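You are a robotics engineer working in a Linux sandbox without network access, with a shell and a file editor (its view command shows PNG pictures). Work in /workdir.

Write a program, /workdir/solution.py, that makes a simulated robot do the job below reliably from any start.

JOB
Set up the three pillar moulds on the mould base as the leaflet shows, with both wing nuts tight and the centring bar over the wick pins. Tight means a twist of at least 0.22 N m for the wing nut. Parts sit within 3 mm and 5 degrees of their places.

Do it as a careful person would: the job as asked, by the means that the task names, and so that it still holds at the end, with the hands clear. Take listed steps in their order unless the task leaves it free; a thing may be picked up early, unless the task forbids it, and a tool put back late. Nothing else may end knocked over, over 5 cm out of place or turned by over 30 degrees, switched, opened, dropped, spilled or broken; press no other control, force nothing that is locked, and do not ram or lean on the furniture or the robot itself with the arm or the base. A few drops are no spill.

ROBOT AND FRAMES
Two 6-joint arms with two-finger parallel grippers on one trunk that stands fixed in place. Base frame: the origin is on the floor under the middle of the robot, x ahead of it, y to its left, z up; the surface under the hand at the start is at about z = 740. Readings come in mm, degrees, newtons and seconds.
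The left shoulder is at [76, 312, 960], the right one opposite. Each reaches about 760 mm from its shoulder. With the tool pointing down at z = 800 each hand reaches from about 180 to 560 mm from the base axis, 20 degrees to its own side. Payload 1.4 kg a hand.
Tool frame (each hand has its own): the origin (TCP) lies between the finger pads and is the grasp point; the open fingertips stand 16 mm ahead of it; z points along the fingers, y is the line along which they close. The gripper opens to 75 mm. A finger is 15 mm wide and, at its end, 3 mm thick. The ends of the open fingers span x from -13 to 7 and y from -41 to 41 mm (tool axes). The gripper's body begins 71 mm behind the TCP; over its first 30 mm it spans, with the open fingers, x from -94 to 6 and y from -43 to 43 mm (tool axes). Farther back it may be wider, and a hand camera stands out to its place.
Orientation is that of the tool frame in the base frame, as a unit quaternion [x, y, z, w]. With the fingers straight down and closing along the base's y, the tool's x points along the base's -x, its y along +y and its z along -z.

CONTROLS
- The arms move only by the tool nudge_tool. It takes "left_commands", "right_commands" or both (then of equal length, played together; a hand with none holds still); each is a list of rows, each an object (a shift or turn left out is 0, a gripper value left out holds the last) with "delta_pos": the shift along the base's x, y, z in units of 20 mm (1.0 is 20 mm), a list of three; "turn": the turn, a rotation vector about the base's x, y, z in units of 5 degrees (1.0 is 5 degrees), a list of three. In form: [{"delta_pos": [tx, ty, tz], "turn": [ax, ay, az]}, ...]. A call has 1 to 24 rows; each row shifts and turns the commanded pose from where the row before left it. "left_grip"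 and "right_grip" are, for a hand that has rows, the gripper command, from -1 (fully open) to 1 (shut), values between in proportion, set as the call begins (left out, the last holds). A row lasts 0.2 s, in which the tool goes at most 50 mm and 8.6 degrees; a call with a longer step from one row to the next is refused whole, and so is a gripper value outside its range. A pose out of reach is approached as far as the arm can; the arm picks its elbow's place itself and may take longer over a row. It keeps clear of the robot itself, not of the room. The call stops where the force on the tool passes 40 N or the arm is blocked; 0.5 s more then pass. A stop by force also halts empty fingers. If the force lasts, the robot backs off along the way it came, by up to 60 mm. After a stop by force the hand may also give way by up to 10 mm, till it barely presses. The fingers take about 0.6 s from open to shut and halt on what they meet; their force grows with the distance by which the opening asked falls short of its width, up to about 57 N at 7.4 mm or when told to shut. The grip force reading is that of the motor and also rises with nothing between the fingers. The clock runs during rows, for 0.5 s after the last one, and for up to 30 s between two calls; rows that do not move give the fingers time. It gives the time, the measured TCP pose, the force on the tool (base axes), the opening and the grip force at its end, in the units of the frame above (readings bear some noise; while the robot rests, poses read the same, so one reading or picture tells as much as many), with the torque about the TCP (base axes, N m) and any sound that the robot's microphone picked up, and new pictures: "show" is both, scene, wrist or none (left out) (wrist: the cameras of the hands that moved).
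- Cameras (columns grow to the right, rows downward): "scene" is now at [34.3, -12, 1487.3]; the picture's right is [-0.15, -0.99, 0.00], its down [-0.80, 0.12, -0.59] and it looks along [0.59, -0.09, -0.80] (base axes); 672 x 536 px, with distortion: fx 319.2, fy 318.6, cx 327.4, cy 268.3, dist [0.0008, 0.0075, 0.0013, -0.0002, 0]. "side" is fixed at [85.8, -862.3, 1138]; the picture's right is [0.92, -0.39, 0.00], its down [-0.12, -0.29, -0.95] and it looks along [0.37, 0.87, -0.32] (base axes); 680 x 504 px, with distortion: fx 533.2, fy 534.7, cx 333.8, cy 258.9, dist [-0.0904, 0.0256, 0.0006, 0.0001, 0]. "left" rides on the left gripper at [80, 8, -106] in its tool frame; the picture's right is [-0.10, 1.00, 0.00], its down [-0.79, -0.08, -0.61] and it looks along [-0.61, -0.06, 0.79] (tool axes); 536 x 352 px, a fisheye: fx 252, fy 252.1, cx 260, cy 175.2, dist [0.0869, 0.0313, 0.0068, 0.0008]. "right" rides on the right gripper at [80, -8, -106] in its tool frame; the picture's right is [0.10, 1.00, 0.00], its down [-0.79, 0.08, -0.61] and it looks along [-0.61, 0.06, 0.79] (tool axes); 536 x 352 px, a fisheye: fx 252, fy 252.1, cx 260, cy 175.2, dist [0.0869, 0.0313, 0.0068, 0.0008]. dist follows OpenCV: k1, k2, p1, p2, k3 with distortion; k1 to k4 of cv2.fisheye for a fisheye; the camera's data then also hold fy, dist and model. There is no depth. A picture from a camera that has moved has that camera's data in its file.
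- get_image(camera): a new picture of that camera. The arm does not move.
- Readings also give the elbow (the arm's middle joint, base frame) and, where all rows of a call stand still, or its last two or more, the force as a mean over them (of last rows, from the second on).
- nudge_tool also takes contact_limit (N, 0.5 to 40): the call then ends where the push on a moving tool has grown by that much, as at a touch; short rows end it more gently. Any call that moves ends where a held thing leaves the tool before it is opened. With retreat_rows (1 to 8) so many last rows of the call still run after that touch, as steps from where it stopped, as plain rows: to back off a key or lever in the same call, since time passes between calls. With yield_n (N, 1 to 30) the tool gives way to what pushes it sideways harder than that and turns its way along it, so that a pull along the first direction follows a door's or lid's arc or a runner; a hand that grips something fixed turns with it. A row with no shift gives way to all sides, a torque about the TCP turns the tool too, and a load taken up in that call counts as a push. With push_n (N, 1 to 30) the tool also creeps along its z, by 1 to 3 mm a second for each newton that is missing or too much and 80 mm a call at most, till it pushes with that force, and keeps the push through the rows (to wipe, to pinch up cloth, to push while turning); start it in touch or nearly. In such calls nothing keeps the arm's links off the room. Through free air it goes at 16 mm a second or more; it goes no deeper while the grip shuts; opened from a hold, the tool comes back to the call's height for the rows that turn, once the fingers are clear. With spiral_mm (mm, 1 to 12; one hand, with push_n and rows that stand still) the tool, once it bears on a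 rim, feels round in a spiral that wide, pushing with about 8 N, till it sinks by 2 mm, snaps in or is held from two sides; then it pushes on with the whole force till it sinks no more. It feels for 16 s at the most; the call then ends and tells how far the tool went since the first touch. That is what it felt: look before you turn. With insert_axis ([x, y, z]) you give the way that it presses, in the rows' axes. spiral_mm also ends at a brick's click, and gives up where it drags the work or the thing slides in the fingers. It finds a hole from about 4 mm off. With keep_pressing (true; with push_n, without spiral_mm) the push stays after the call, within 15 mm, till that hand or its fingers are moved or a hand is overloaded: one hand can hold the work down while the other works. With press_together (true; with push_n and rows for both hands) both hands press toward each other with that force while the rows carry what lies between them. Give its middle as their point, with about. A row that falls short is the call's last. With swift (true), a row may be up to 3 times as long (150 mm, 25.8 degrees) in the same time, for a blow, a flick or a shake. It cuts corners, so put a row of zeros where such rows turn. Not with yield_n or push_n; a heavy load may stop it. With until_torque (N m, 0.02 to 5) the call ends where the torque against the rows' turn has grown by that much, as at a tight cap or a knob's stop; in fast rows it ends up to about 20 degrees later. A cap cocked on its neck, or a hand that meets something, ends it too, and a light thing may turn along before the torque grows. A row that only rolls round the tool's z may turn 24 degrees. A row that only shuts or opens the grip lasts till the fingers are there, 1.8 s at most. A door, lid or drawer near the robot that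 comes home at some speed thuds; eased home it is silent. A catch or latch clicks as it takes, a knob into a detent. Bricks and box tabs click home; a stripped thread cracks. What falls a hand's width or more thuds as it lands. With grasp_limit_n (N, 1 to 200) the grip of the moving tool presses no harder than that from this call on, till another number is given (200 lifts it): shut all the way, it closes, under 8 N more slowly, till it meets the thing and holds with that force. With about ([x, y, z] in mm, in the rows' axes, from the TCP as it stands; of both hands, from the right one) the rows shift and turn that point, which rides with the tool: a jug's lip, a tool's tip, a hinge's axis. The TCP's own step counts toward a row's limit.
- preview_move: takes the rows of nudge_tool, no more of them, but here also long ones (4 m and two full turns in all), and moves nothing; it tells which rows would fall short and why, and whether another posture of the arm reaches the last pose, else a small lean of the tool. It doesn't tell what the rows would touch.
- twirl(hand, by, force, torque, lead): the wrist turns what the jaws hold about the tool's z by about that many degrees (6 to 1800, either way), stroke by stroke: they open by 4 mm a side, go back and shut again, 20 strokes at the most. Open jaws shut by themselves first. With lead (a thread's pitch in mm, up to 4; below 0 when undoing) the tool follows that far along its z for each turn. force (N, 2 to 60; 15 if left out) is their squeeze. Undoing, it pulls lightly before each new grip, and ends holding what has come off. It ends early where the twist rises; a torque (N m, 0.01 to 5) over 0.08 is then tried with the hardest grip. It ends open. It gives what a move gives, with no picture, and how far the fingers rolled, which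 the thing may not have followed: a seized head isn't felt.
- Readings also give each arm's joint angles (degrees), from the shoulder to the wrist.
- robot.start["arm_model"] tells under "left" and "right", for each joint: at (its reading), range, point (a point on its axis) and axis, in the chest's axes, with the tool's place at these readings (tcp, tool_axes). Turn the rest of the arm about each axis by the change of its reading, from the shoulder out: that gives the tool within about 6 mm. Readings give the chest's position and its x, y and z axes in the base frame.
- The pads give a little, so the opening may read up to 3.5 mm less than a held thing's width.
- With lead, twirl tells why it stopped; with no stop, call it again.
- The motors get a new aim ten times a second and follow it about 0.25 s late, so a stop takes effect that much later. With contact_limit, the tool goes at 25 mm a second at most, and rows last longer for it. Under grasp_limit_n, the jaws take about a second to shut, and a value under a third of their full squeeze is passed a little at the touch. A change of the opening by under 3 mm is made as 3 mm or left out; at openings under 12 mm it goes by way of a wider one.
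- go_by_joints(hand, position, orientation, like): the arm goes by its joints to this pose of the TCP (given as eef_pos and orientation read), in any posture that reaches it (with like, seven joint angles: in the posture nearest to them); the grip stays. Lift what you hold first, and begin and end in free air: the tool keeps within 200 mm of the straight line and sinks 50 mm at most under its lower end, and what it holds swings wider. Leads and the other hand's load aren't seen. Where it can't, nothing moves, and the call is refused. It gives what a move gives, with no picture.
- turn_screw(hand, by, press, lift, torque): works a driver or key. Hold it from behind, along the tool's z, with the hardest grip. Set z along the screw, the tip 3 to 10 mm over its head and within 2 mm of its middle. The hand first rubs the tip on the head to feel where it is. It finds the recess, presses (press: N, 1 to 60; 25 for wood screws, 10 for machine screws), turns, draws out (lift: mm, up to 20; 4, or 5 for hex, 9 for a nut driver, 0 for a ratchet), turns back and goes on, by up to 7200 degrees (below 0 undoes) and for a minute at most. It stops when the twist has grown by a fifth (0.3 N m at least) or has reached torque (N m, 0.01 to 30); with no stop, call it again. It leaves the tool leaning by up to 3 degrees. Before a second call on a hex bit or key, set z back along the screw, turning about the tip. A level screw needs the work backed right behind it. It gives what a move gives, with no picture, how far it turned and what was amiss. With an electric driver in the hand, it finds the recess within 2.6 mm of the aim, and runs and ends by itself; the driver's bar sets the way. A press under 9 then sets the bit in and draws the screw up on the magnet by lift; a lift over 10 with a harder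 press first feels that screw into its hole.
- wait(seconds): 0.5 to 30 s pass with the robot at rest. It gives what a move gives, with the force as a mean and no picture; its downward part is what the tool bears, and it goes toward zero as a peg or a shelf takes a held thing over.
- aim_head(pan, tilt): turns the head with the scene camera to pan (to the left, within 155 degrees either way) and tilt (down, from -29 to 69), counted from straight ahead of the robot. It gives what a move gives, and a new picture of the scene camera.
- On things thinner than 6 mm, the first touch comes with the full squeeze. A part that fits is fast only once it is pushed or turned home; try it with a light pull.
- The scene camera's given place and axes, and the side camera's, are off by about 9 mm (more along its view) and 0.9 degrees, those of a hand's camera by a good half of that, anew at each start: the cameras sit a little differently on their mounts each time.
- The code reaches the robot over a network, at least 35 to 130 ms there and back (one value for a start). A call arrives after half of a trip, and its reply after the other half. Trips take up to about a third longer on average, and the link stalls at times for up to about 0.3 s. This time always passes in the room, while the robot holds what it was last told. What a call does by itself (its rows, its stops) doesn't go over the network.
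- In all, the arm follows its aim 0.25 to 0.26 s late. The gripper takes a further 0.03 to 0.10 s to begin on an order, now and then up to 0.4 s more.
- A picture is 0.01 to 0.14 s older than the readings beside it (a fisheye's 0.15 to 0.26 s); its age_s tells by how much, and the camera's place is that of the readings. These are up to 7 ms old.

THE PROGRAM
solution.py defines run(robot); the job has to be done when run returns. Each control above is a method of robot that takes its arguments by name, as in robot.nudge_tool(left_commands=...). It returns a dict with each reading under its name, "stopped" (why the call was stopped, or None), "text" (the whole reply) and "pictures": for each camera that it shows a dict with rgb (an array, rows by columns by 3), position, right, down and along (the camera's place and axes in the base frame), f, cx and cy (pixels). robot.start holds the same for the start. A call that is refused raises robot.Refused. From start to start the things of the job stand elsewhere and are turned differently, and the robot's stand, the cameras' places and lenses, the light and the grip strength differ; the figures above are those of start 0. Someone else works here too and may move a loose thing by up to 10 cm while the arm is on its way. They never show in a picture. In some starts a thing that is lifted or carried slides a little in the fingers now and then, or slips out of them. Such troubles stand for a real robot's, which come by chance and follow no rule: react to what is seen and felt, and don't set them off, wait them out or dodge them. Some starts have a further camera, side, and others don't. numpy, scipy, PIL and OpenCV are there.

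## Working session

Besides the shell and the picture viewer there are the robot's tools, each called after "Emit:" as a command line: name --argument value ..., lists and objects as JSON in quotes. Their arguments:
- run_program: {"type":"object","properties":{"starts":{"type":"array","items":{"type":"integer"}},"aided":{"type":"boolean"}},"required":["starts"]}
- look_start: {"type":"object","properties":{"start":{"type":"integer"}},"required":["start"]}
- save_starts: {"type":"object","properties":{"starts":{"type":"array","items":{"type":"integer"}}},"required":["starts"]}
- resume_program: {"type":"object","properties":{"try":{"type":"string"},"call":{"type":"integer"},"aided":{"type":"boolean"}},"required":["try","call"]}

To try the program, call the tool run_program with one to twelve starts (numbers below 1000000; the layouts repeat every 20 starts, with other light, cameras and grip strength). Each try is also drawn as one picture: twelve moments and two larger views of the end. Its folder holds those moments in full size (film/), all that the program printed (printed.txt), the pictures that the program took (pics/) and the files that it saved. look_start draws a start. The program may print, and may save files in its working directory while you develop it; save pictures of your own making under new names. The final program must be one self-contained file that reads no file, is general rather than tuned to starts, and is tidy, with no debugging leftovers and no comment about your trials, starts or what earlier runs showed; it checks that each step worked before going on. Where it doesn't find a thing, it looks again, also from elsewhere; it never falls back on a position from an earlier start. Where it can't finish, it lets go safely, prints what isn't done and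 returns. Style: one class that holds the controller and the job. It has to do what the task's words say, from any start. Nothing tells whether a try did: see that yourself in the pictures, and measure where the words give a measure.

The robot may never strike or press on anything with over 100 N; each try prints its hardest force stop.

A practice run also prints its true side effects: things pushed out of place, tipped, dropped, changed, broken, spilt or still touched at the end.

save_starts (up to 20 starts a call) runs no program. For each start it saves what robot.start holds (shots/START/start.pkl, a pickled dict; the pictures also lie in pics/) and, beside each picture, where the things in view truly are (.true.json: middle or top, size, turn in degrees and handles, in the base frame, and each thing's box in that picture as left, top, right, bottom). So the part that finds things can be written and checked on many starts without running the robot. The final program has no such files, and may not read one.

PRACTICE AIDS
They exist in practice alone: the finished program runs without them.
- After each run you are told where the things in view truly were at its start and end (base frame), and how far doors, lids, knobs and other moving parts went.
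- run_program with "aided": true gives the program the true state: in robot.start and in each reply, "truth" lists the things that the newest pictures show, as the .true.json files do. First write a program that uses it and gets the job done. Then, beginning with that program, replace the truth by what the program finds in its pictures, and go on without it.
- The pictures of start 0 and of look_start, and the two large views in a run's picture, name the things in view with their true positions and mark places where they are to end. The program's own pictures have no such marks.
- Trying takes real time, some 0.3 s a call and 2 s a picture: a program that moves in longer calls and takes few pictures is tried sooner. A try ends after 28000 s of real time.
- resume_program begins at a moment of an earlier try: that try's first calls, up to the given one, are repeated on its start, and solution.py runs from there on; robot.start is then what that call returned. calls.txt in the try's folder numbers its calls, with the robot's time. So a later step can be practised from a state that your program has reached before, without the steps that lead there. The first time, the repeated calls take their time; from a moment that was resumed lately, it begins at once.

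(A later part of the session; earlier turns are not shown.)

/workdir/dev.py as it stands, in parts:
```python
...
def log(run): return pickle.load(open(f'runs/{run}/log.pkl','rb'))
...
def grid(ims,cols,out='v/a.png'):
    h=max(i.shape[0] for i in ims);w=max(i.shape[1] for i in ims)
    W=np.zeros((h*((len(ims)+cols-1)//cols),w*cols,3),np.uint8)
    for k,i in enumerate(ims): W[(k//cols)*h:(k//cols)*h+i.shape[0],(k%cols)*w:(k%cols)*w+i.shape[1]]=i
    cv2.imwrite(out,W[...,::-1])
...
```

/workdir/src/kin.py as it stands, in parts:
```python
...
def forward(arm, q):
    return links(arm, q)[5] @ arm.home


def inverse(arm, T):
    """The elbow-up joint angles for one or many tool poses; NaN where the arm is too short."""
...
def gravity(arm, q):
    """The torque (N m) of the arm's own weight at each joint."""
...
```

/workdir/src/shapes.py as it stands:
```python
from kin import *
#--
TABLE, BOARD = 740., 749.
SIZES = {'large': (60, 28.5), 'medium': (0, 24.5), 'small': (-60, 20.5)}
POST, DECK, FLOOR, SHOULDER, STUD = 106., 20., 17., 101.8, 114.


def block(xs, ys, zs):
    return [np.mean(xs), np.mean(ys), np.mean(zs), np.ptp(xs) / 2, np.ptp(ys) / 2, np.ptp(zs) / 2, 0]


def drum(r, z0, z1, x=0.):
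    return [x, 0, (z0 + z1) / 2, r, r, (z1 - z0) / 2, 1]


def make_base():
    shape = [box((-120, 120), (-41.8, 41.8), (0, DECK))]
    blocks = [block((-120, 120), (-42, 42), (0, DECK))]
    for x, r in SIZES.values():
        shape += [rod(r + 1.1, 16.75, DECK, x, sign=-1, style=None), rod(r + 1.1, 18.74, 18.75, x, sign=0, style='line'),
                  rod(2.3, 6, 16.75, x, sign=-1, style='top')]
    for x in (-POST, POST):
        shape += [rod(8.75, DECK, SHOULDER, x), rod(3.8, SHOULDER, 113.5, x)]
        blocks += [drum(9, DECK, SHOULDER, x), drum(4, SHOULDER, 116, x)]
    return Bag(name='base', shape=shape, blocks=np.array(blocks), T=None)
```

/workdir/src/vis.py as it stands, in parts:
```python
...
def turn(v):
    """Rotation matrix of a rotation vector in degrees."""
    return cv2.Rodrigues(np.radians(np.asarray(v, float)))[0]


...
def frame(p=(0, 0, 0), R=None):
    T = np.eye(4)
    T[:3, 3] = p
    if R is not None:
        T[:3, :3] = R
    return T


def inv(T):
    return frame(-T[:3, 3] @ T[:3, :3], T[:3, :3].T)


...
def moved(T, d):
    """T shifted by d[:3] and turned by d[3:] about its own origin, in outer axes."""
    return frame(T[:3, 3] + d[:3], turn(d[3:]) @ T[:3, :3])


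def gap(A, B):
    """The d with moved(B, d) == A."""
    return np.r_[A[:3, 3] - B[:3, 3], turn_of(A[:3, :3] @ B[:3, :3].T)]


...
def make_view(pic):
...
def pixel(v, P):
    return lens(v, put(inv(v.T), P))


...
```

Emit:
run_program --starts '[5,1,9,14]' --aided true

```text
start 5: the program ran to its end; ended at 225 s after 117 calls; force stops 0; side effects: none; picture: runs/008_start5/film.png
truly, at the start (base frame, mm): mould base middle [396.0, -34.0, 798.0], turned 171.0 degrees; small seal middle [269.0, 131.0, 752.0], turned -115.0 degrees; wick pin middle [507.0, 269.0, 814.0], turned -91.0 degrees; small mould tube middle [582.0, 165.0, 777.0], turned 180.0 degrees; medium seal middle [407.0, 88.0, 754.0], turned -89.0 degrees; wick pin middle [506.0, 199.0, 814.0], turned -91.0 degrees; medium mould tube middle [462.0, 263.0, 789.0], turned 99.0 degrees; large seal middle [353.0, 329.0, 752.0], turned -178.0 degrees; wick pin middle [503.0, 129.0, 814.0], turned -91.0 degrees; large mould tube middle [290.0, 210.0, 789.0], turned 174.0 degrees; clamp plate middle [410.0, -371.0, 761.0], turned 0.0 degrees; centring bar middle [419.0, -509.0, 751.0], turned -107.0 degrees; wing nut middle [393.0, -303.0, 755.0], turned -48.0 degrees; wing nut middle [558.0, -260.0, 750.0], turned -87.0 degrees; black bag middle [140.0, 816.0, 949.0], its own corners [[8.0, 620.0, 948.0], [271.0, 620.0, 951.0], [271.0, 1020.0, 948.0], [8.0, 1020.0, 948.0]], 100% lying open; clamp board middle [410.0, -345.0, 749.0], turned -90.0 degrees
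truly, at the end (base frame, mm): mould base middle [396.0, -34.0, 798.0], turned 171.0 degrees; small seal middle [269.0, 131.0, 752.0], turned -115.0 degrees; wick pin middle [507.0, 269.0, 814.0], turned -91.0 degrees; small mould tube middle [582.0, 165.0, 777.0], turned 180.0 degrees; medium seal middle [407.0, 88.0, 754.0], turned -89.0 degrees; wick pin middle [506.0, 199.0, 814.0], turned -91.0 degrees; medium mould tube middle [462.0, 263.0, 789.0], turned 99.0 degrees; large seal middle [353.0, 329.0, 752.0], turned -178.0 degrees; wick pin middle [503.0, 129.0, 814.0], turned -91.0 degrees; large mould tube middle [290.0, 210.0, 789.0], turned 174.0 degrees; clamp plate middle [410.0, -371.0, 761.0], turned 0.0 degrees; centring bar middle [419.0, -509.0, 751.0], turned -107.0 degrees; wing nut middle [393.0, -303.0, 755.0], turned -48.0 degrees; wing nut middle [558.0, -260.0, 750.0], turned -87.0 degrees; seal board middle [414.0, 202.0, 755.0], turned -91.0 degrees; clamp board middle [410.0, -345.0, 749.0], turned -90.0 degrees
left 11 [0.   0.86 0.75 0.81 0.76 0.84 0.67 0.66 0.71 0.78 0.79]
right 11 [0.8  0.92 0.78 0.85 0.85 0.69 0.81 0.78 0.82 0.72 0.77]
[ 1.7 -0.9  0.1 -0.9] [[ -1.39  -8.35 -12.85   0.43  -0.16   0.1 ]
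 [ -0.13   0.1    0.34  -0.61   0.69  -0.13]
 [  0.    -0.04  -0.08  -0.27  -1.33  -0.03]
 [  1.58  -4.1    0.82   0.27   0.92   0.13]
 [ -1.76  -0.47   0.26   0.23  -2.61  -0.65]
 [ -0.    -0.02  -0.08   0.02  -0.82   0.  ]] 1.229875862297509

start 1: the program ran to its end; ended at 234 s after 118 calls; force stops 0; side effects: none; picture: runs/008_start1/film.png
truly, at the start (base frame, mm): mould base middle [382.0, -100.0, 798.0], turned 148.0 degrees; small seal middle [303.0, 169.0, 753.0], turned 103.0 degrees; wick pin middle [530.0, 248.0, 814.0], turned -87.0 degrees; small mould tube middle [485.0, 94.0, 789.0], turned -42.0 degrees; medium seal middle [338.0, 63.0, 755.0], turned 87.0 degrees; wick pin middle [534.0, 178.0, 814.0], turned -87.0 degrees; medium mould tube middle [381.0, 174.0, 789.0], turned 97.0 degrees; large seal middle [311.0, 246.0, 755.0], turned 29.0 degrees; wick pin middle [537.0, 109.0, 814.0], turned -87.0 degrees; large mould tube middle [474.0, 181.0, 789.0], turned 33.0 degrees; clamp plate middle [410.0, -421.0, 761.0], turned 0.0 degrees; centring bar middle [390.0, -549.0, 746.0], turned -169.0 degrees; wing nut middle [311.0, -320.0, 755.0], turned 90.0 degrees; wing nut middle [401.0, -361.0, 755.0], turned -157.0 degrees; black bag middle [140.0, 766.0, 949.0], its own corners [[8.0, 570.0, 948.0], [271.0, 570.0, 951.0], [271.0, 970.0, 948.0], [8.0, 970.0, 948.0]], 100% lying open; clamp board middle [410.0, -395.0, 749.0], turned -90.0 degrees
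truly, at the end (base frame, mm): mould base middle [382.0, -100.0, 798.0], turned 148.0 degrees; small seal middle [303.0, 169.0, 753.0], turned 103.0 degrees; wick pin middle [530.0, 248.0, 814.0], turned -87.0 degrees; small mould tube middle [485.0, 94.0, 789.0], turned -42.0 degrees; medium seal middle [338.0, 63.0, 755.0], turned 87.0 degrees; wick pin middle [534.0, 178.0, 814.0], turned -87.0 degrees; medium mould tube middle [381.0, 174.0, 789.0], turned 97.0 degrees; large seal middle [311.0, 246.0, 755.0], turned 29.0 degrees; wick pin middle [537.0, 109.0, 814.0], turned -87.0 degrees; large mould tube middle [474.0, 181.0, 789.0], turned 33.0 degrees; clamp plate middle [410.0, -421.0, 761.0], turned 0.0 degrees; centring bar middle [390.0, -549.0, 746.0], turned -169.0 degrees; wing nut middle [311.0, -320.0, 755.0], turned 90.0 degrees; wing nut middle [401.0, -361.0, 755.0], turned -157.0 degrees; clamp board middle [410.0, -395.0, 749.0], turned -90.0 degrees; black bag middle [140.0, 766.0, 949.0], its own corners [[8.0, 570.0, 948.0], [271.0, 570.0, 951.0], [271.0, 970.0, 948.0], [8.0, 970.0, 948.0]], 100% lying open
left 11 [0.72 0.83 0.81 0.87 0.8  0.84 0.78 0.68 0.74 0.78 0.79]
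right 11 [0.79 0.91 0.81 0.85 0.77 0.76 0.84 0.83 0.86 0.79 0.68]
[-0.1  0.7 -4.4  0.3] [[-2.9  -2.24  6.95 -0.02  0.35  0.02]
 [-0.21 -0.23  1.22 -0.34  1.45  0.98]
 [ 0.   -0.05 -0.07 -0.33  0.13  0.22]
 [-3.69 -4.95  8.02  0.07  0.28 -0.57]
 [ 0.71 -0.51  0.65 -1.36  1.4  -2.11]
 [ 0.   -0.05 -0.04  0.08  0.1  -0.05]] 1.8719898187882378

start 9: the program ran to its end; ended at 164 s after 118 calls; force stops 9, the hardest at 60 N; side effects: none; picture: runs/008_start9/film.png
truly, at the start (base frame, mm): mould base middle [441.0, -280.0, 798.0], turned -178.0 degrees; small seal middle [323.0, 9.0, 753.0], turned 71.0 degrees; wick pin middle [552.0, 124.0, 814.0], turned -90.0 degrees; small mould tube middle [578.0, 214.0, 757.0], turned -7.0 degrees; medium seal middle [355.0, -60.0, 754.0], turned -3.0 degrees; wick pin middle [552.0, 54.0, 814.0], turned -90.0 degrees; medium mould tube middle [483.0, 161.0, 789.0], turned 13.0 degrees; large seal middle [367.0, 164.0, 755.0], turned -47.0 degrees; wick pin middle [551.0, -15.0, 814.0], turned -90.0 degrees; large mould tube middle [459.0, 57.0, 789.0], turned 24.0 degrees; clamp plate middle [460.0, -521.0, 761.0], turned 0.0 degrees; centring bar middle [420.0, -662.0, 756.0], turned 105.0 degrees; wing nut middle [319.0, -454.0, 748.0], turned -63.0 degrees; wing nut middle [367.0, -390.0, 754.0], turned 105.0 degrees; black bag middle [190.0, 665.0, 949.0], its own corners [[58.0, 470.0, 948.0], [322.0, 470.0, 951.0], [322.0, 870.0, 948.0], [58.0, 870.0, 948.0]], 100% lying open; clamp board middle [460.0, -495.0, 749.0], turned -90.0 degrees
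truly, at the end (base frame, mm): mould base middle [441.0, -280.0, 798.0], turned -178.0 degrees; small seal middle [323.0, 9.0, 753.0], turned 71.0 degrees; wick pin middle [552.0, 124.0, 814.0], turned -90.0 degrees; small mould tube middle [578.0, 214.0, 757.0], turned -7.0 degrees; medium seal middle [355.0, -60.0, 754.0], turned -3.0 degrees; wick pin middle [552.0, 54.0, 814.0], turned -90.0 degrees; medium mould tube middle [483.0, 161.0, 789.0], turned 13.0 degrees; large seal middle [367.0, 164.0, 755.0], turned -47.0 degrees; wick pin middle [551.0, -15.0, 814.0], turned -90.0 degrees; large mould tube middle [459.0, 57.0, 789.0], turned 24.0 degrees; clamp plate middle [460.0, -521.0, 761.0], turned 0.0 degrees; centring bar middle [420.0, -662.0, 756.0], turned 105.0 degrees; wing nut middle [319.0, -454.0, 748.0], turned -63.0 degrees; wing nut middle [367.0, -390.0, 754.0], turned 105.0 degrees; black bag middle [190.0, 665.0, 948.0], its own corners [[58.0, 470.0, 948.0], [322.0, 470.0, 948.0], [322.0, 870.0, 948.0], [58.0, 870.0, 948.0]], 100% lying open; clamp board middle [460.0, -495.0, 749.0], turned -90.0 degrees
left 11 [0. 0. 0. 0. 0. 0. 0. 0. 0. 0. 0.]
right 11 [0.84 0.8  0.78 0.76 0.78 0.75 0.78 0.77 0.77 0.84 0.78]
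[-4.3 -0.3 -0.7 -0.3] [[ 0.    0.   -0.   -0.    0.    0.  ]
 [ 0.    0.   -0.    0.    0.    0.  ]
 [ 0.    0.   -0.   -0.    0.    0.  ]
 [-2.64 -3.78 -4.75  0.73 -0.11 -0.32]
 [-0.07 -1.1   1.23 -0.16 -0.18 -0.71]
 [-0.   -0.01 -0.03 -0.37 -1.15  0.13]] 1.260045441388153

start 14: the program crashed; ended at 126 s after 64 calls; force stops 0; side effects: none; picture: runs/008_start14/film.png
truly, at the start (base frame, mm): mould base middle [395.0, -113.0, 798.0], turned -30.0 degrees; small seal middle [289.0, 155.0, 755.0], turned 45.0 degrees; wick pin middle [501.0, 224.0, 814.0], turned -90.0 degrees; small mould tube middle [464.0, 62.0, 789.0], turned -163.0 degrees; medium seal middle [276.0, 79.0, 754.0], turned -66.0 degrees; wick pin middle [501.0, 154.0, 814.0], turned -90.0 degrees; medium mould tube middle [601.0, 177.0, 761.0], turned 94.0 degrees; large seal middle [334.0, 258.0, 755.0], turned 98.0 degrees; wick pin middle [501.0, 85.0, 814.0], turned -90.0 degrees; large mould tube middle [408.0, 157.0, 789.0], turned 44.0 degrees; clamp plate middle [410.0, -421.0, 761.0], turned 0.0 degrees; centring bar middle [364.0, -527.0, 752.0], turned -143.0 degrees; wing nut middle [493.0, -313.0, 755.0], turned -87.0 degrees; wing nut middle [356.0, -306.0, 755.0], turned -152.0 degrees; black bag middle [140.0, 766.0, 949.0], its own corners [[8.0, 570.0, 948.0], [271.0, 570.0, 951.0], [271.0, 970.0, 948.0], [8.0, 970.0, 948.0]], 100% lying open; clamp board middle [410.0, -395.0, 749.0], turned -90.0 degrees
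truly, at the end (base frame, mm): mould base middle [395.0, -113.0, 798.0], turned -30.0 degrees; small seal middle [289.0, 155.0, 755.0], turned 45.0 degrees; wick pin middle [501.0, 224.0, 814.0], turned -90.0 degrees; small mould tube middle [464.0, 62.0, 789.0], turned -163.0 degrees; medium seal middle [276.0, 79.0, 754.0], turned -66.0 degrees; wick pin middle [501.0, 154.0, 814.0], turned -90.0 degrees; medium mould tube middle [601.0, 177.0, 761.0], turned 94.0 degrees; large seal middle [334.0, 258.0, 755.0], turned 98.0 degrees; wick pin middle [501.0, 85.0, 814.0], turned -90.0 degrees; large mould tube middle [408.0, 157.0, 789.0], turned 44.0 degrees; clamp plate middle [410.0, -421.0, 761.0], turned 0.0 degrees; centring bar middle [364.0, -527.0, 752.0], turned -143.0 degrees; wing nut middle [493.0, -313.0, 755.0], turned -87.0 degrees; wing nut middle [356.0, -306.0, 755.0], turned -152.0 degrees; mould leaflet middle [700.0, -106.0, 873.0], turned -87.0 degrees; seal board middle [410.0, 155.0, 755.0], turned -90.0 degrees
left 11 [0.7  0.85 0.83 0.88 0.77 0.78 0.61 0.73 0.75 0.78 0.79]
Traceback (most recent call last):
  File "solution.py", line 638, in run
    m.travel(a,T,35); v,f=m.sight_base(a,45 if i<2 else 15)
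    ~~~~~~~~^^^^^^^^
  File "solution.py", line 565, in travel
    return self.follow(arm, best[1])
           ~~~~~~~~~~~^^^^^^^^^^^^^^
  File "solution.py", line 505, in follow
    stopped = self.call('nudge_tool', **{arm.side + '_commands': rows}, **options)
  File "solution.py", line 482, in call
    self.now = getattr(self.robot, name)(**arguments)
               ~~~~~~~~~~~~~~~~~~~~~~~~~^^^^^^^^^^^^^
Refused: row 1 steps farther than a row can; nothing moved
```

View /workdir/runs/008_start9/film.png

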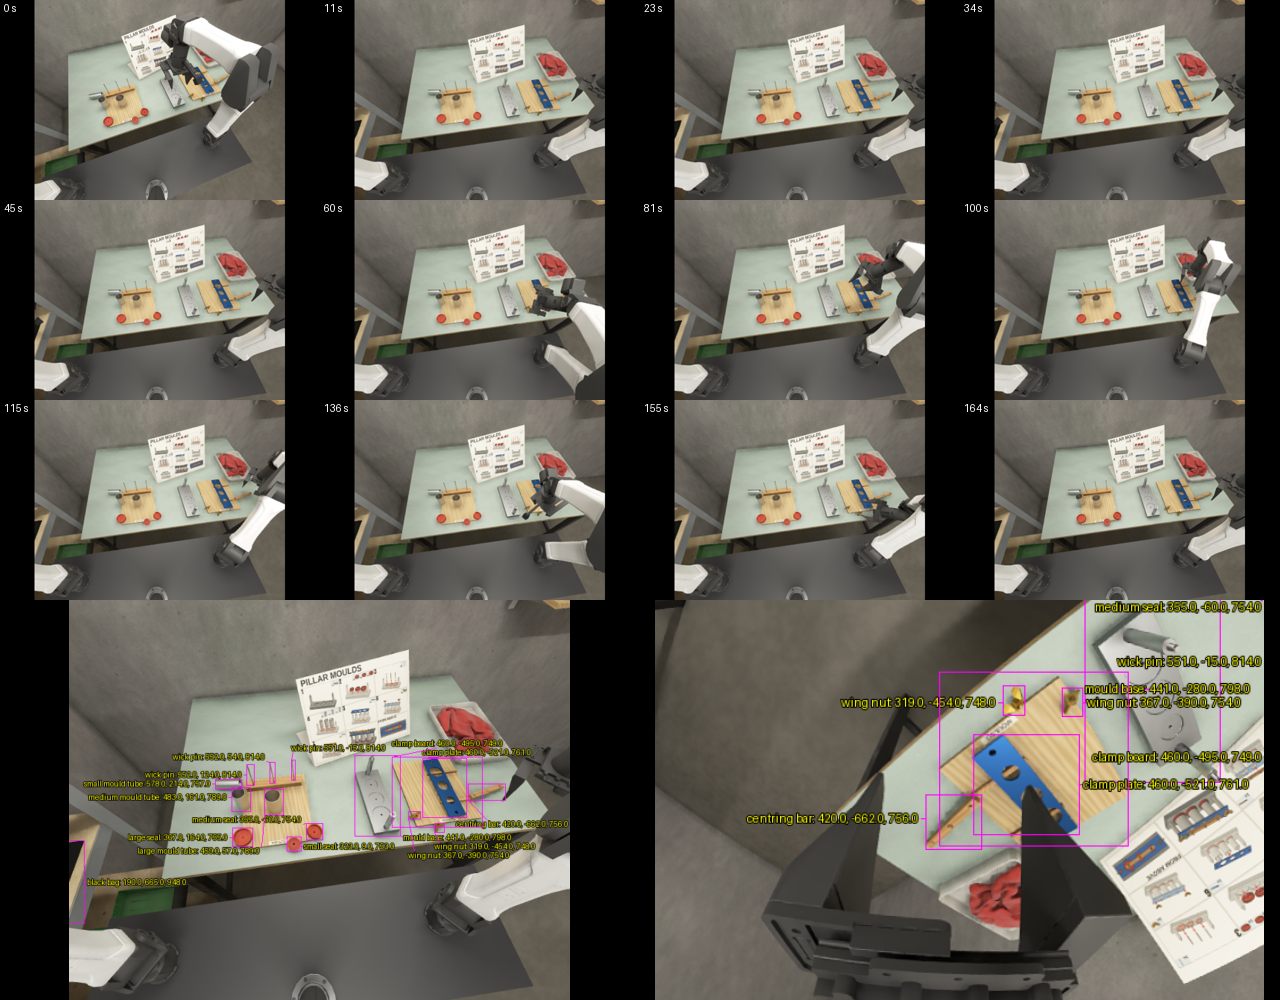

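```bash
cd /workdir; cut -c1-330 runs/008_start9/calls.txt | head -12; ls runs/008_start9 runs/008_start9/film; grep -h leaflet shots/*/pics/*.true.json | grep -o '"name": "mould leaflet[^}]*}' | cut -c1-220| head -30
```

```text
1 2.3 s nudge_tool
2 4.5 s nudge_tool
3 5.6 s aim_head
4 7.5 s nudge_tool
5 7.5 s get_image
6 9.3 s nudge_tool
7 9.3 s get_image
8 10.8 s nudge_tool
9 10.8 s get_image
10 12.3 s nudge_tool
11 12.3 s get_image
12 13.6 s nudge_tool
runs/008_start9:
calls.txt
film
film.png
log.pkl
pics
printed.txt
solution.py

runs/008_start9/film:
00_0s.png
01_11s.png
02_23s.png
03_34s.png
04_45s.png
05_60s.png
06_81s.png
07_100s.png
08_115s.png
09_136s.png
10_155s.png
11_164s.png
```

```bash
cd /workdir; ls runs/008_start9/pics | head -8; python - <<'E'
import sys; sys.path.insert(0,'src')
from dev import *
import glob
np.set_printoptions(precision=1,suppress=True,linewidth=150)
o=pickle.load(open('runs/008_start9/log.pkl','rb'))
for c in o['cal'][:11]: print(c['read'][:3,3],c['q'],c['F'])
s=[i for i in range(20) if glob.glob(f'shots/{i}/pics/000_side.png')]; print(s)
ims=[cv2.imread(f'shots/{i}/pics/000_side.png')[...,::-1] for i in s if i in (9,8,3,10,12)][:2]+[o['start']['pictures']['left']['rgb'],o['cal'][0]['rgb']]
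grid(ims,2)
E
```

```text
000_left.json
000_left.png
000_right.json
000_right.png
000_scene.json
000_scene.png
000_side.json
000_side.png
[ 287.1  474.5 1020.5] [-32.5  10.5  83.8  83.  102.2  13.3] [-3.2, 2.5, 2.1]
[ 287.4  502.  1025.6] [-32.2   9.9  84.3  78.5 108.    1.6] [0.1, 1.8, 1.2]
[ 295.7  525.  1030. ] [-31.7  10.1  84.5  73.6 111.3  -9.9] [-3.9, 3.4, -1.0]
[ 317.   543.  1032.5] [-31.8   9.4  85.6  65.9 111.  -16.3] [-3.0, 2.2, -1.0]
[ 312.3  545.2 1035.5] [-31.9   9.7  85.   67.1 111.8 -18.8] [0.4, 3.0, 0.8]
[ 315.4  554.  1038.4] [-32.1   9.6  85.1  65.3 112.  -24.5] [-0.1, 2.2, 0.3]
[ 313.9  552.9 1038.6] [-32.2   9.7  84.9  65.9 112.2 -24.1] [-0.3, 1.1, 1.2]
[ 323.7  541.6 1031.8] [-32.2   9.7  84.9  65.3 109.2 -13.5] [-5.6, 0.2, -2.0]
[ 328.1  540.  1030.9] [-32.2   9.6  85.1  64.2 109.5  -7.1] [-1.1, 0.9, -0.7]
[ 363.1  546.6 1031.2] [-32.1   8.5  87.5  54.  107.6   2.9] [1.7, 2.4, 1.5]
[ 352.4  538.5 1026.3] [-31.8   8.3  87.9  57.1 109.9  11.1] [0.0, 2.1, 0.9]
[0, 1, 2, 3, 4, 5, 6, 7, 8, 9, 10, 11, 12, 13, 14, 15, 16, 17, 18, 19]
```

View /workdir/v/a.png

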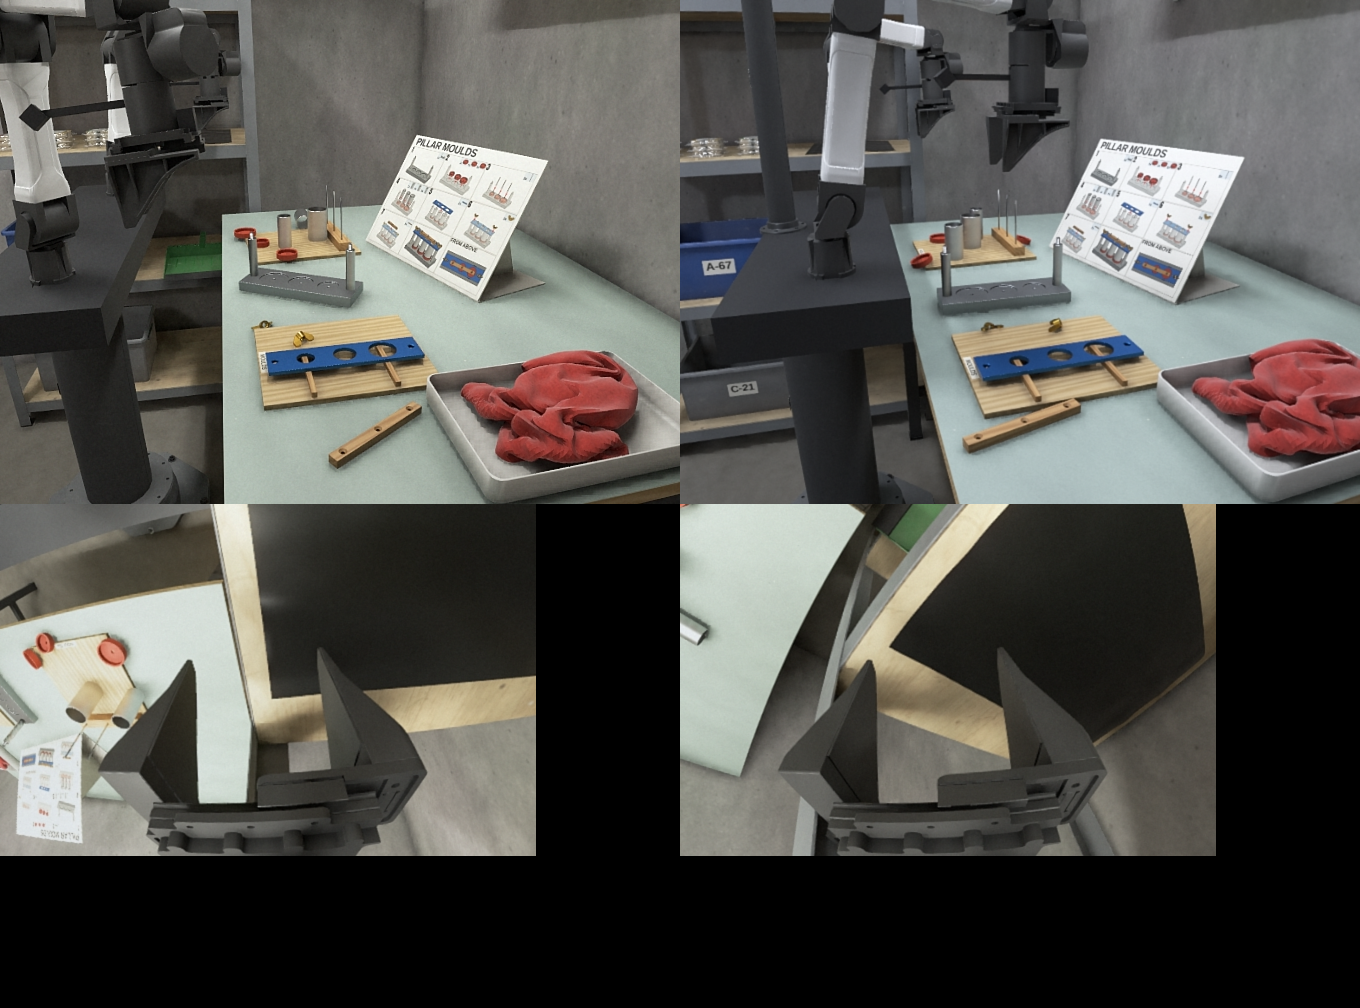

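```bash
cd /workdir; python - <<'E'
import json,glob,pickle,numpy as np
for i in range(20):
    T={}
    for f in glob.glob(f'shots/{i}/pics/*.true.json'):
        for t in json.load(open(f))['things']: T[t['name']]=t
    s=pickle.load(open(f'shots/{i}/start.pkl','rb'))
    b=T.get('black bag'); p=T['clamp plate']['centre']
    if b:
        u=np.array(b['centre'][:2])+[172,-240]-[60,300]
        print(i,np.array(b['centre'][:2])-p[:2],'upright r,az',np.hypot(*u).round(),np.degrees(np.arctan2(u[1],u[0])).round(),'arm az',-s['left_joint angles'][0])
    else: print(i,'none',-s['left_joint angles'][0])
E
cat > t11.py <<'E'
import sys; sys.path.insert(0,'src')
from shapes import *
from dev import *
def load(run):
    o=pickle.load(open(f'runs/{run}/log.pkl','rb'))
    for c in o['cal']+o['near']+o['fing']:
        v=make_view({**o['start']['pictures'][c['side']],'rgb':c['rgb']}); c['v']=v
        if 'T' in c: v.T=c['T']
    return o
def cropat(v,P,mm,size=270):
    uv=pixel(v,np.array(P,float)); h=mm*252/np.linalg.norm(v.T[:3,3]-P); s=size/(2*h)
    M=np.array([[s,0,-(uv[0]-h)*s],[0,s,-(uv[1]-h)*s]])
    return cv2.warpAffine(v.rgb,M,(size,size),flags=cv2.INTER_CUBIC)[::-1,::-1]
if __name__=='__main__':
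    ims=[]
    for run in('008_start5','008_start1','008_start9'):
        o=load(run)
        ims+=[cropat(c['v'],c['truth']['centre'],28,240) for c in o['near'] if 'nut' in c['name']]
    grid(ims,6)
E
python t11.py
```

```text
0 [-270. 1186.] upright r,az 373.0 47.0 arm az 37.2
1 [-270. 1187.] upright r,az 338.0 42.0 arm az 31.5
2 [-273. 1181.] upright r,az 377.0 37.0 arm az 36.4
3 [-270. 1187.] upright r,az 394.0 27.0 arm az 28.8
4 [-270. 1187.] upright r,az 338.0 42.0 arm az 31.0
5 [-270. 1187.] upright r,az 374.0 48.0 arm az 38.5
6 [-254. 1182.] upright r,az 447.0 38.0 arm az 36.5
7 [-270. 1187.] upright r,az 303.0 48.0 arm az 31.7
8 [-270. 1186.] upright r,az 267.0 41.0 arm az 23.9
9 [-270. 1186.] upright r,az 327.0 22.0 arm az 36.4
10 [-270. 1187.] upright r,az 394.0 27.0 arm az 28.6
11 [-270. 1186.] upright r,az 408.0 42.0 arm az 32.7
12 [-270. 1187.] upright r,az 350.0 30.0 arm az 42.6
13 [-270. 1187.] upright r,az 342.0 54.0 arm az 39.8
14 [-270. 1187.] upright r,az 338.0 42.0 arm az 30.3
15 none -26.2
16 none -9.7
17 [-270. 1186.] upright r,az 444.0 47.0 arm az 39.4
18 [-270. 1187.] upright r,az 412.0 52.0 arm az 40.0
19 none -1.5
```

View /workdir/v/a.png

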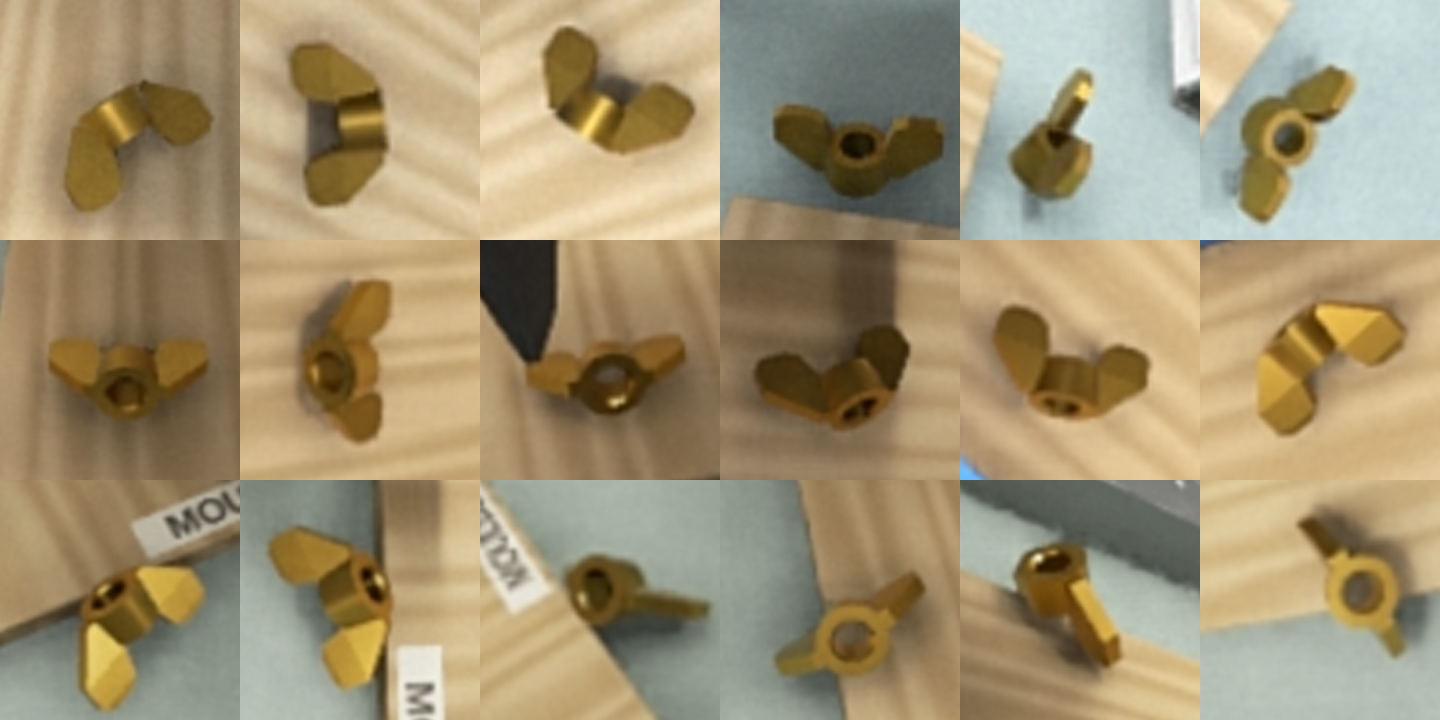

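```bash
cd /workdir; cat > t12.py <<'E'
from t11 import *
ims=[]
O={r:load('008_start'+r) for r in('5','1','9')}
ims+=[cropat(c['v'],c['truth']['centre'],42,240) for c in O['5']['near']+O['1']['near'] if 'seal' in c['name']][::2]
ims+=[cropat(c['v'],c['truth']['centre'],70,240) for c in O['5']['near']+O['1']['near'] if 'tube' in c['name']][::2]
grid(ims,6,'v/b.png')
ims=[cropat(c['v'],c['truth']['centre'],130,480) for c in O['5']['near']+O['1']['near'] if 'pin' in c['name'] or 'plate' in c['name']]
ims=ims[:3]+[cropat(c['v'],c['truth']['centre'],95,480) for c in O['5']['near']+O['1']['near'] if 'bar' in c['name']][:4:3]+ims[4:5]
grid(ims,3,'v/c.png')
cv2.imwrite('v/a.png',np.vstack([cv2.imread('v/b.png'),cv2.imread('v/c.png')]))
E
python t12.py
```

```text
(no output)
```

View /workdir/v/a.png

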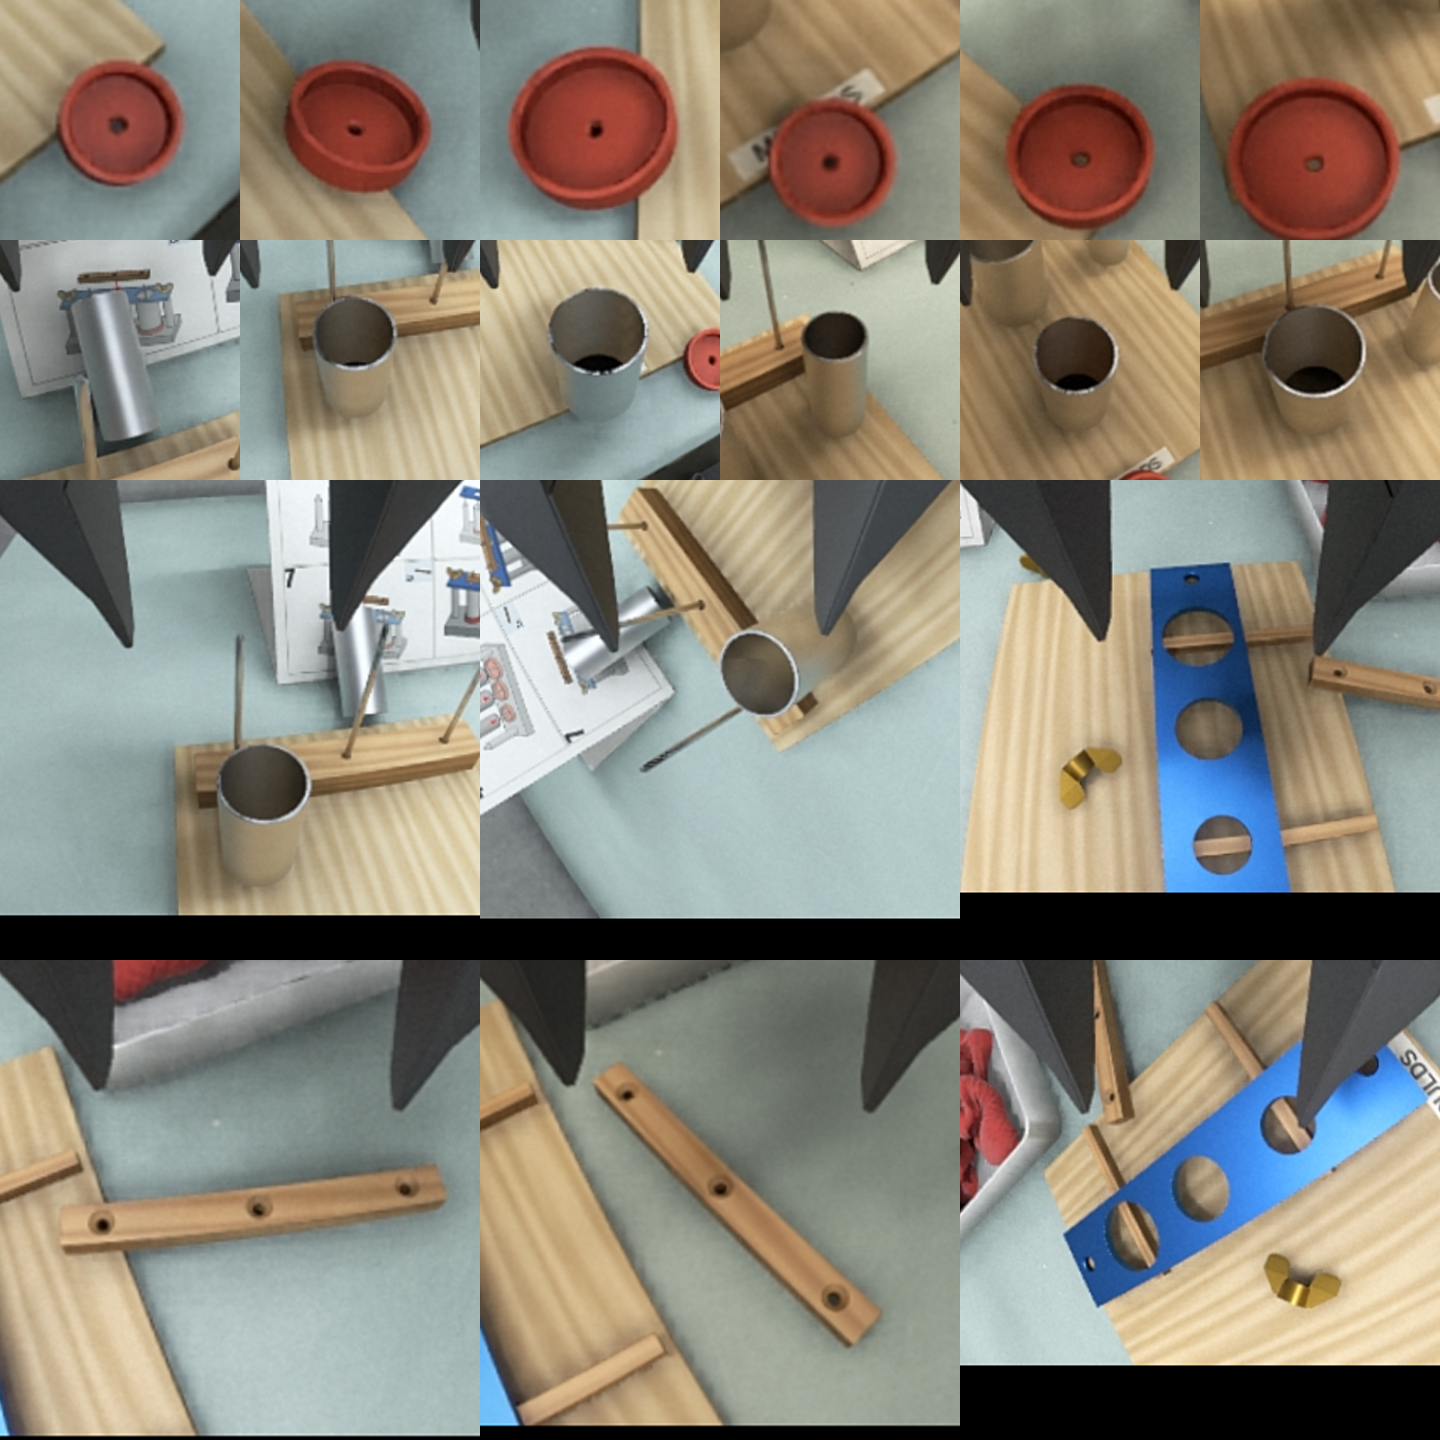

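```bash
cd /workdir; cat > t13.py <<'E'
from t11 import *
np.set_printoptions(precision=2,suppress=True,linewidth=170)
S=make_base().shape
D=[]
for run in('008_start5','008_start1','008_start9'):
    o=load(run); A={a.side:a for a in o['arms']}; rows=[]; prev={}
    for c in o['cal']:
        f=c['found']; a=A[c['side']]
        p=prev.get(c['side'],a.at); prev[c['side']]=c['q']
        if f.score>.5:
            doubt=4*np.linalg.inv(f.info)+np.diag([.3,.3,.3,.08,.08,.1])**2
            rows.append(Bag(a=a,q=c['q'],rest=inv(forward(a,c['q']))@c['read'],base=inv(c['T'])@f.T,W=np.linalg.cholesky(np.linalg.inv(doubt)).T,
               s=np.clip((c['q']-p)/1.,-1,1),lag=inverse(a,c['sent'])-inverse(a,c['read']),tau=gravity(a,c['q']),sd=np.sqrt(np.diag(4*np.linalg.inv(f.info)))))
    D.append((o,A,rows))
print(np.median([r.sd for d in D for r in d[2]],0))
def solve(use):
    def res(x,raw=False):
        g=x[:24].reshape(4,6); out=[g.ravel()*.3]; R=[]
        for k,(o,A,rows) in enumerate(D):
            y=x[24+28*k:52+28*k]; B=moved(o['base'],np.r_[y[:3],0,0,y[3]]); out+=[y[:4]/[20,20,20,5],[(B[2,3]-740)/use[4]]]
            for side,z in zip(('left','right'),y[4:].reshape(2,2,6)):
                a=A[side]; out+=[z[0]/[5,5,12,.8,.8,.8],z[1]/1.2]; M=a.given@frame(z[0,:3],turn(z[0,3:]))
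                rr=[r for r in rows if r.a is a]
                if not rr: continue
                q=np.array([r.q+z[1]+use[0]*g[0]*r.tau+use[1]*g[1]*r.s+use[2]*g[2]*r.lag+use[3]*g[3]*np.tanh(r.tau/.05)*[0,0,0,1,1,1] for r in rr])
                for r,T in zip(rr,forward(a,q)):
                    e=gap(T@r.rest@M@r.base,B); out.append(r.W@e); R.append(e)
        return np.array(R) if raw else np.concatenate(out)
    s=least_squares(res,np.zeros(24+28*3),max_nfev=8)
    print(use,'cost %.0f'%s.cost,'rms',res(s.x,1).std(0),'z',[round(D[k][0]['base'][2,3]+s.x[26+28*k]-740,1) for k in range(3)])
    for u,g in zip(use,s.x[:24].reshape(4,6)):
        if u: print('    ',g)
    return s
for use in((1,0,0,0,5),(1,1,0,0,5),(1,0,1,0,5),(1,1,1,1,5),(1,1,0,0,.1)): s=solve(use)
for k in range(3): print(s.x[28+28*k:52+28*k].reshape(2,12))
E
python t13.py
```

```text
[0.41 0.38 0.77 0.32 0.29 0.16]
(1, 0, 0, 0, 5) cost 961 rms [1.02 1.27 1.2  0.65 0.48 0.42] z [np.float64(-1.6), np.float64(-1.3), np.float64(-1.6)]
     [ 0.    0.   -0.06  0.55  0.47  2.79]
(1, 1, 0, 0, 5) cost 763 rms [0.88 1.19 1.1  0.58 0.46 0.33] z [np.float64(-1.1), np.float64(-0.4), np.float64(-1.6)]
     [ 0.    0.   -0.01  0.46  0.31  0.45]
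     [-0.18 -0.06 -0.03 -0.09 -0.12 -0.2 ]
(1, 0, 1, 0, 5) cost 866 rms [0.89 1.28 1.1  0.65 0.48 0.37] z [np.float64(-2.1), np.float64(-1.5), np.float64(-2.1)]
     [ 0.    0.02 -0.06  0.68  0.57  1.6 ]
     [-0.34 -0.19 -0.07 -0.15 -0.15 -0.46]
(1, 1, 1, 1, 5) cost 711 rms [0.83 1.14 1.07 0.58 0.48 0.32] z [np.float64(0.1), np.float64(1.3), np.float64(-1.3)]
     [ 0.    0.04 -0.04  0.7  -0.15  1.04]
     [-0.18 -0.06 -0.06 -0.1  -0.18 -0.2 ]
     [ 0.01  0.    0.09  0.06  0.11 -0.04]
     [ 0.   -0.   -0.   -0.07  0.19 -0.03]
(1, 1, 0, 0, 0.1) cost 767 rms [0.89 1.19 1.13 0.59 0.45 0.32] z [np.float64(-0.0), np.float64(0.0), np.float64(-0.0)]
     [ 0.    0.   -0.03  0.44  0.25  0.73]
     [-0.18 -0.06 -0.03 -0.09 -0.12 -0.19]
[[ -0.9   -8.32 -12.48   0.42  -0.14  -0.    -0.07   0.07   0.31  -0.57   0.65   0.03]
 [  1.4   -3.85  -0.32   0.13   0.84   0.15  -1.86   0.15   0.11   0.29  -2.81  -0.69]]
[[-2.04  0.05  4.53  0.01  0.34 -0.1  -0.23  0.46  0.03  0.11  1.4   1.15]
 [-4.64 -2.8   5.61  0.02  0.51 -0.77  0.44 -0.45  0.66 -1.14  1.39 -2.01]]
[[ 0.   -0.   -0.   -0.   -0.   -0.    0.   -0.    0.   -0.    0.   -0.  ]
 [-3.37 -5.74 -2.42  0.76 -0.07 -0.29  0.23 -0.93  0.71  0.4  -0.2  -0.56]]
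```

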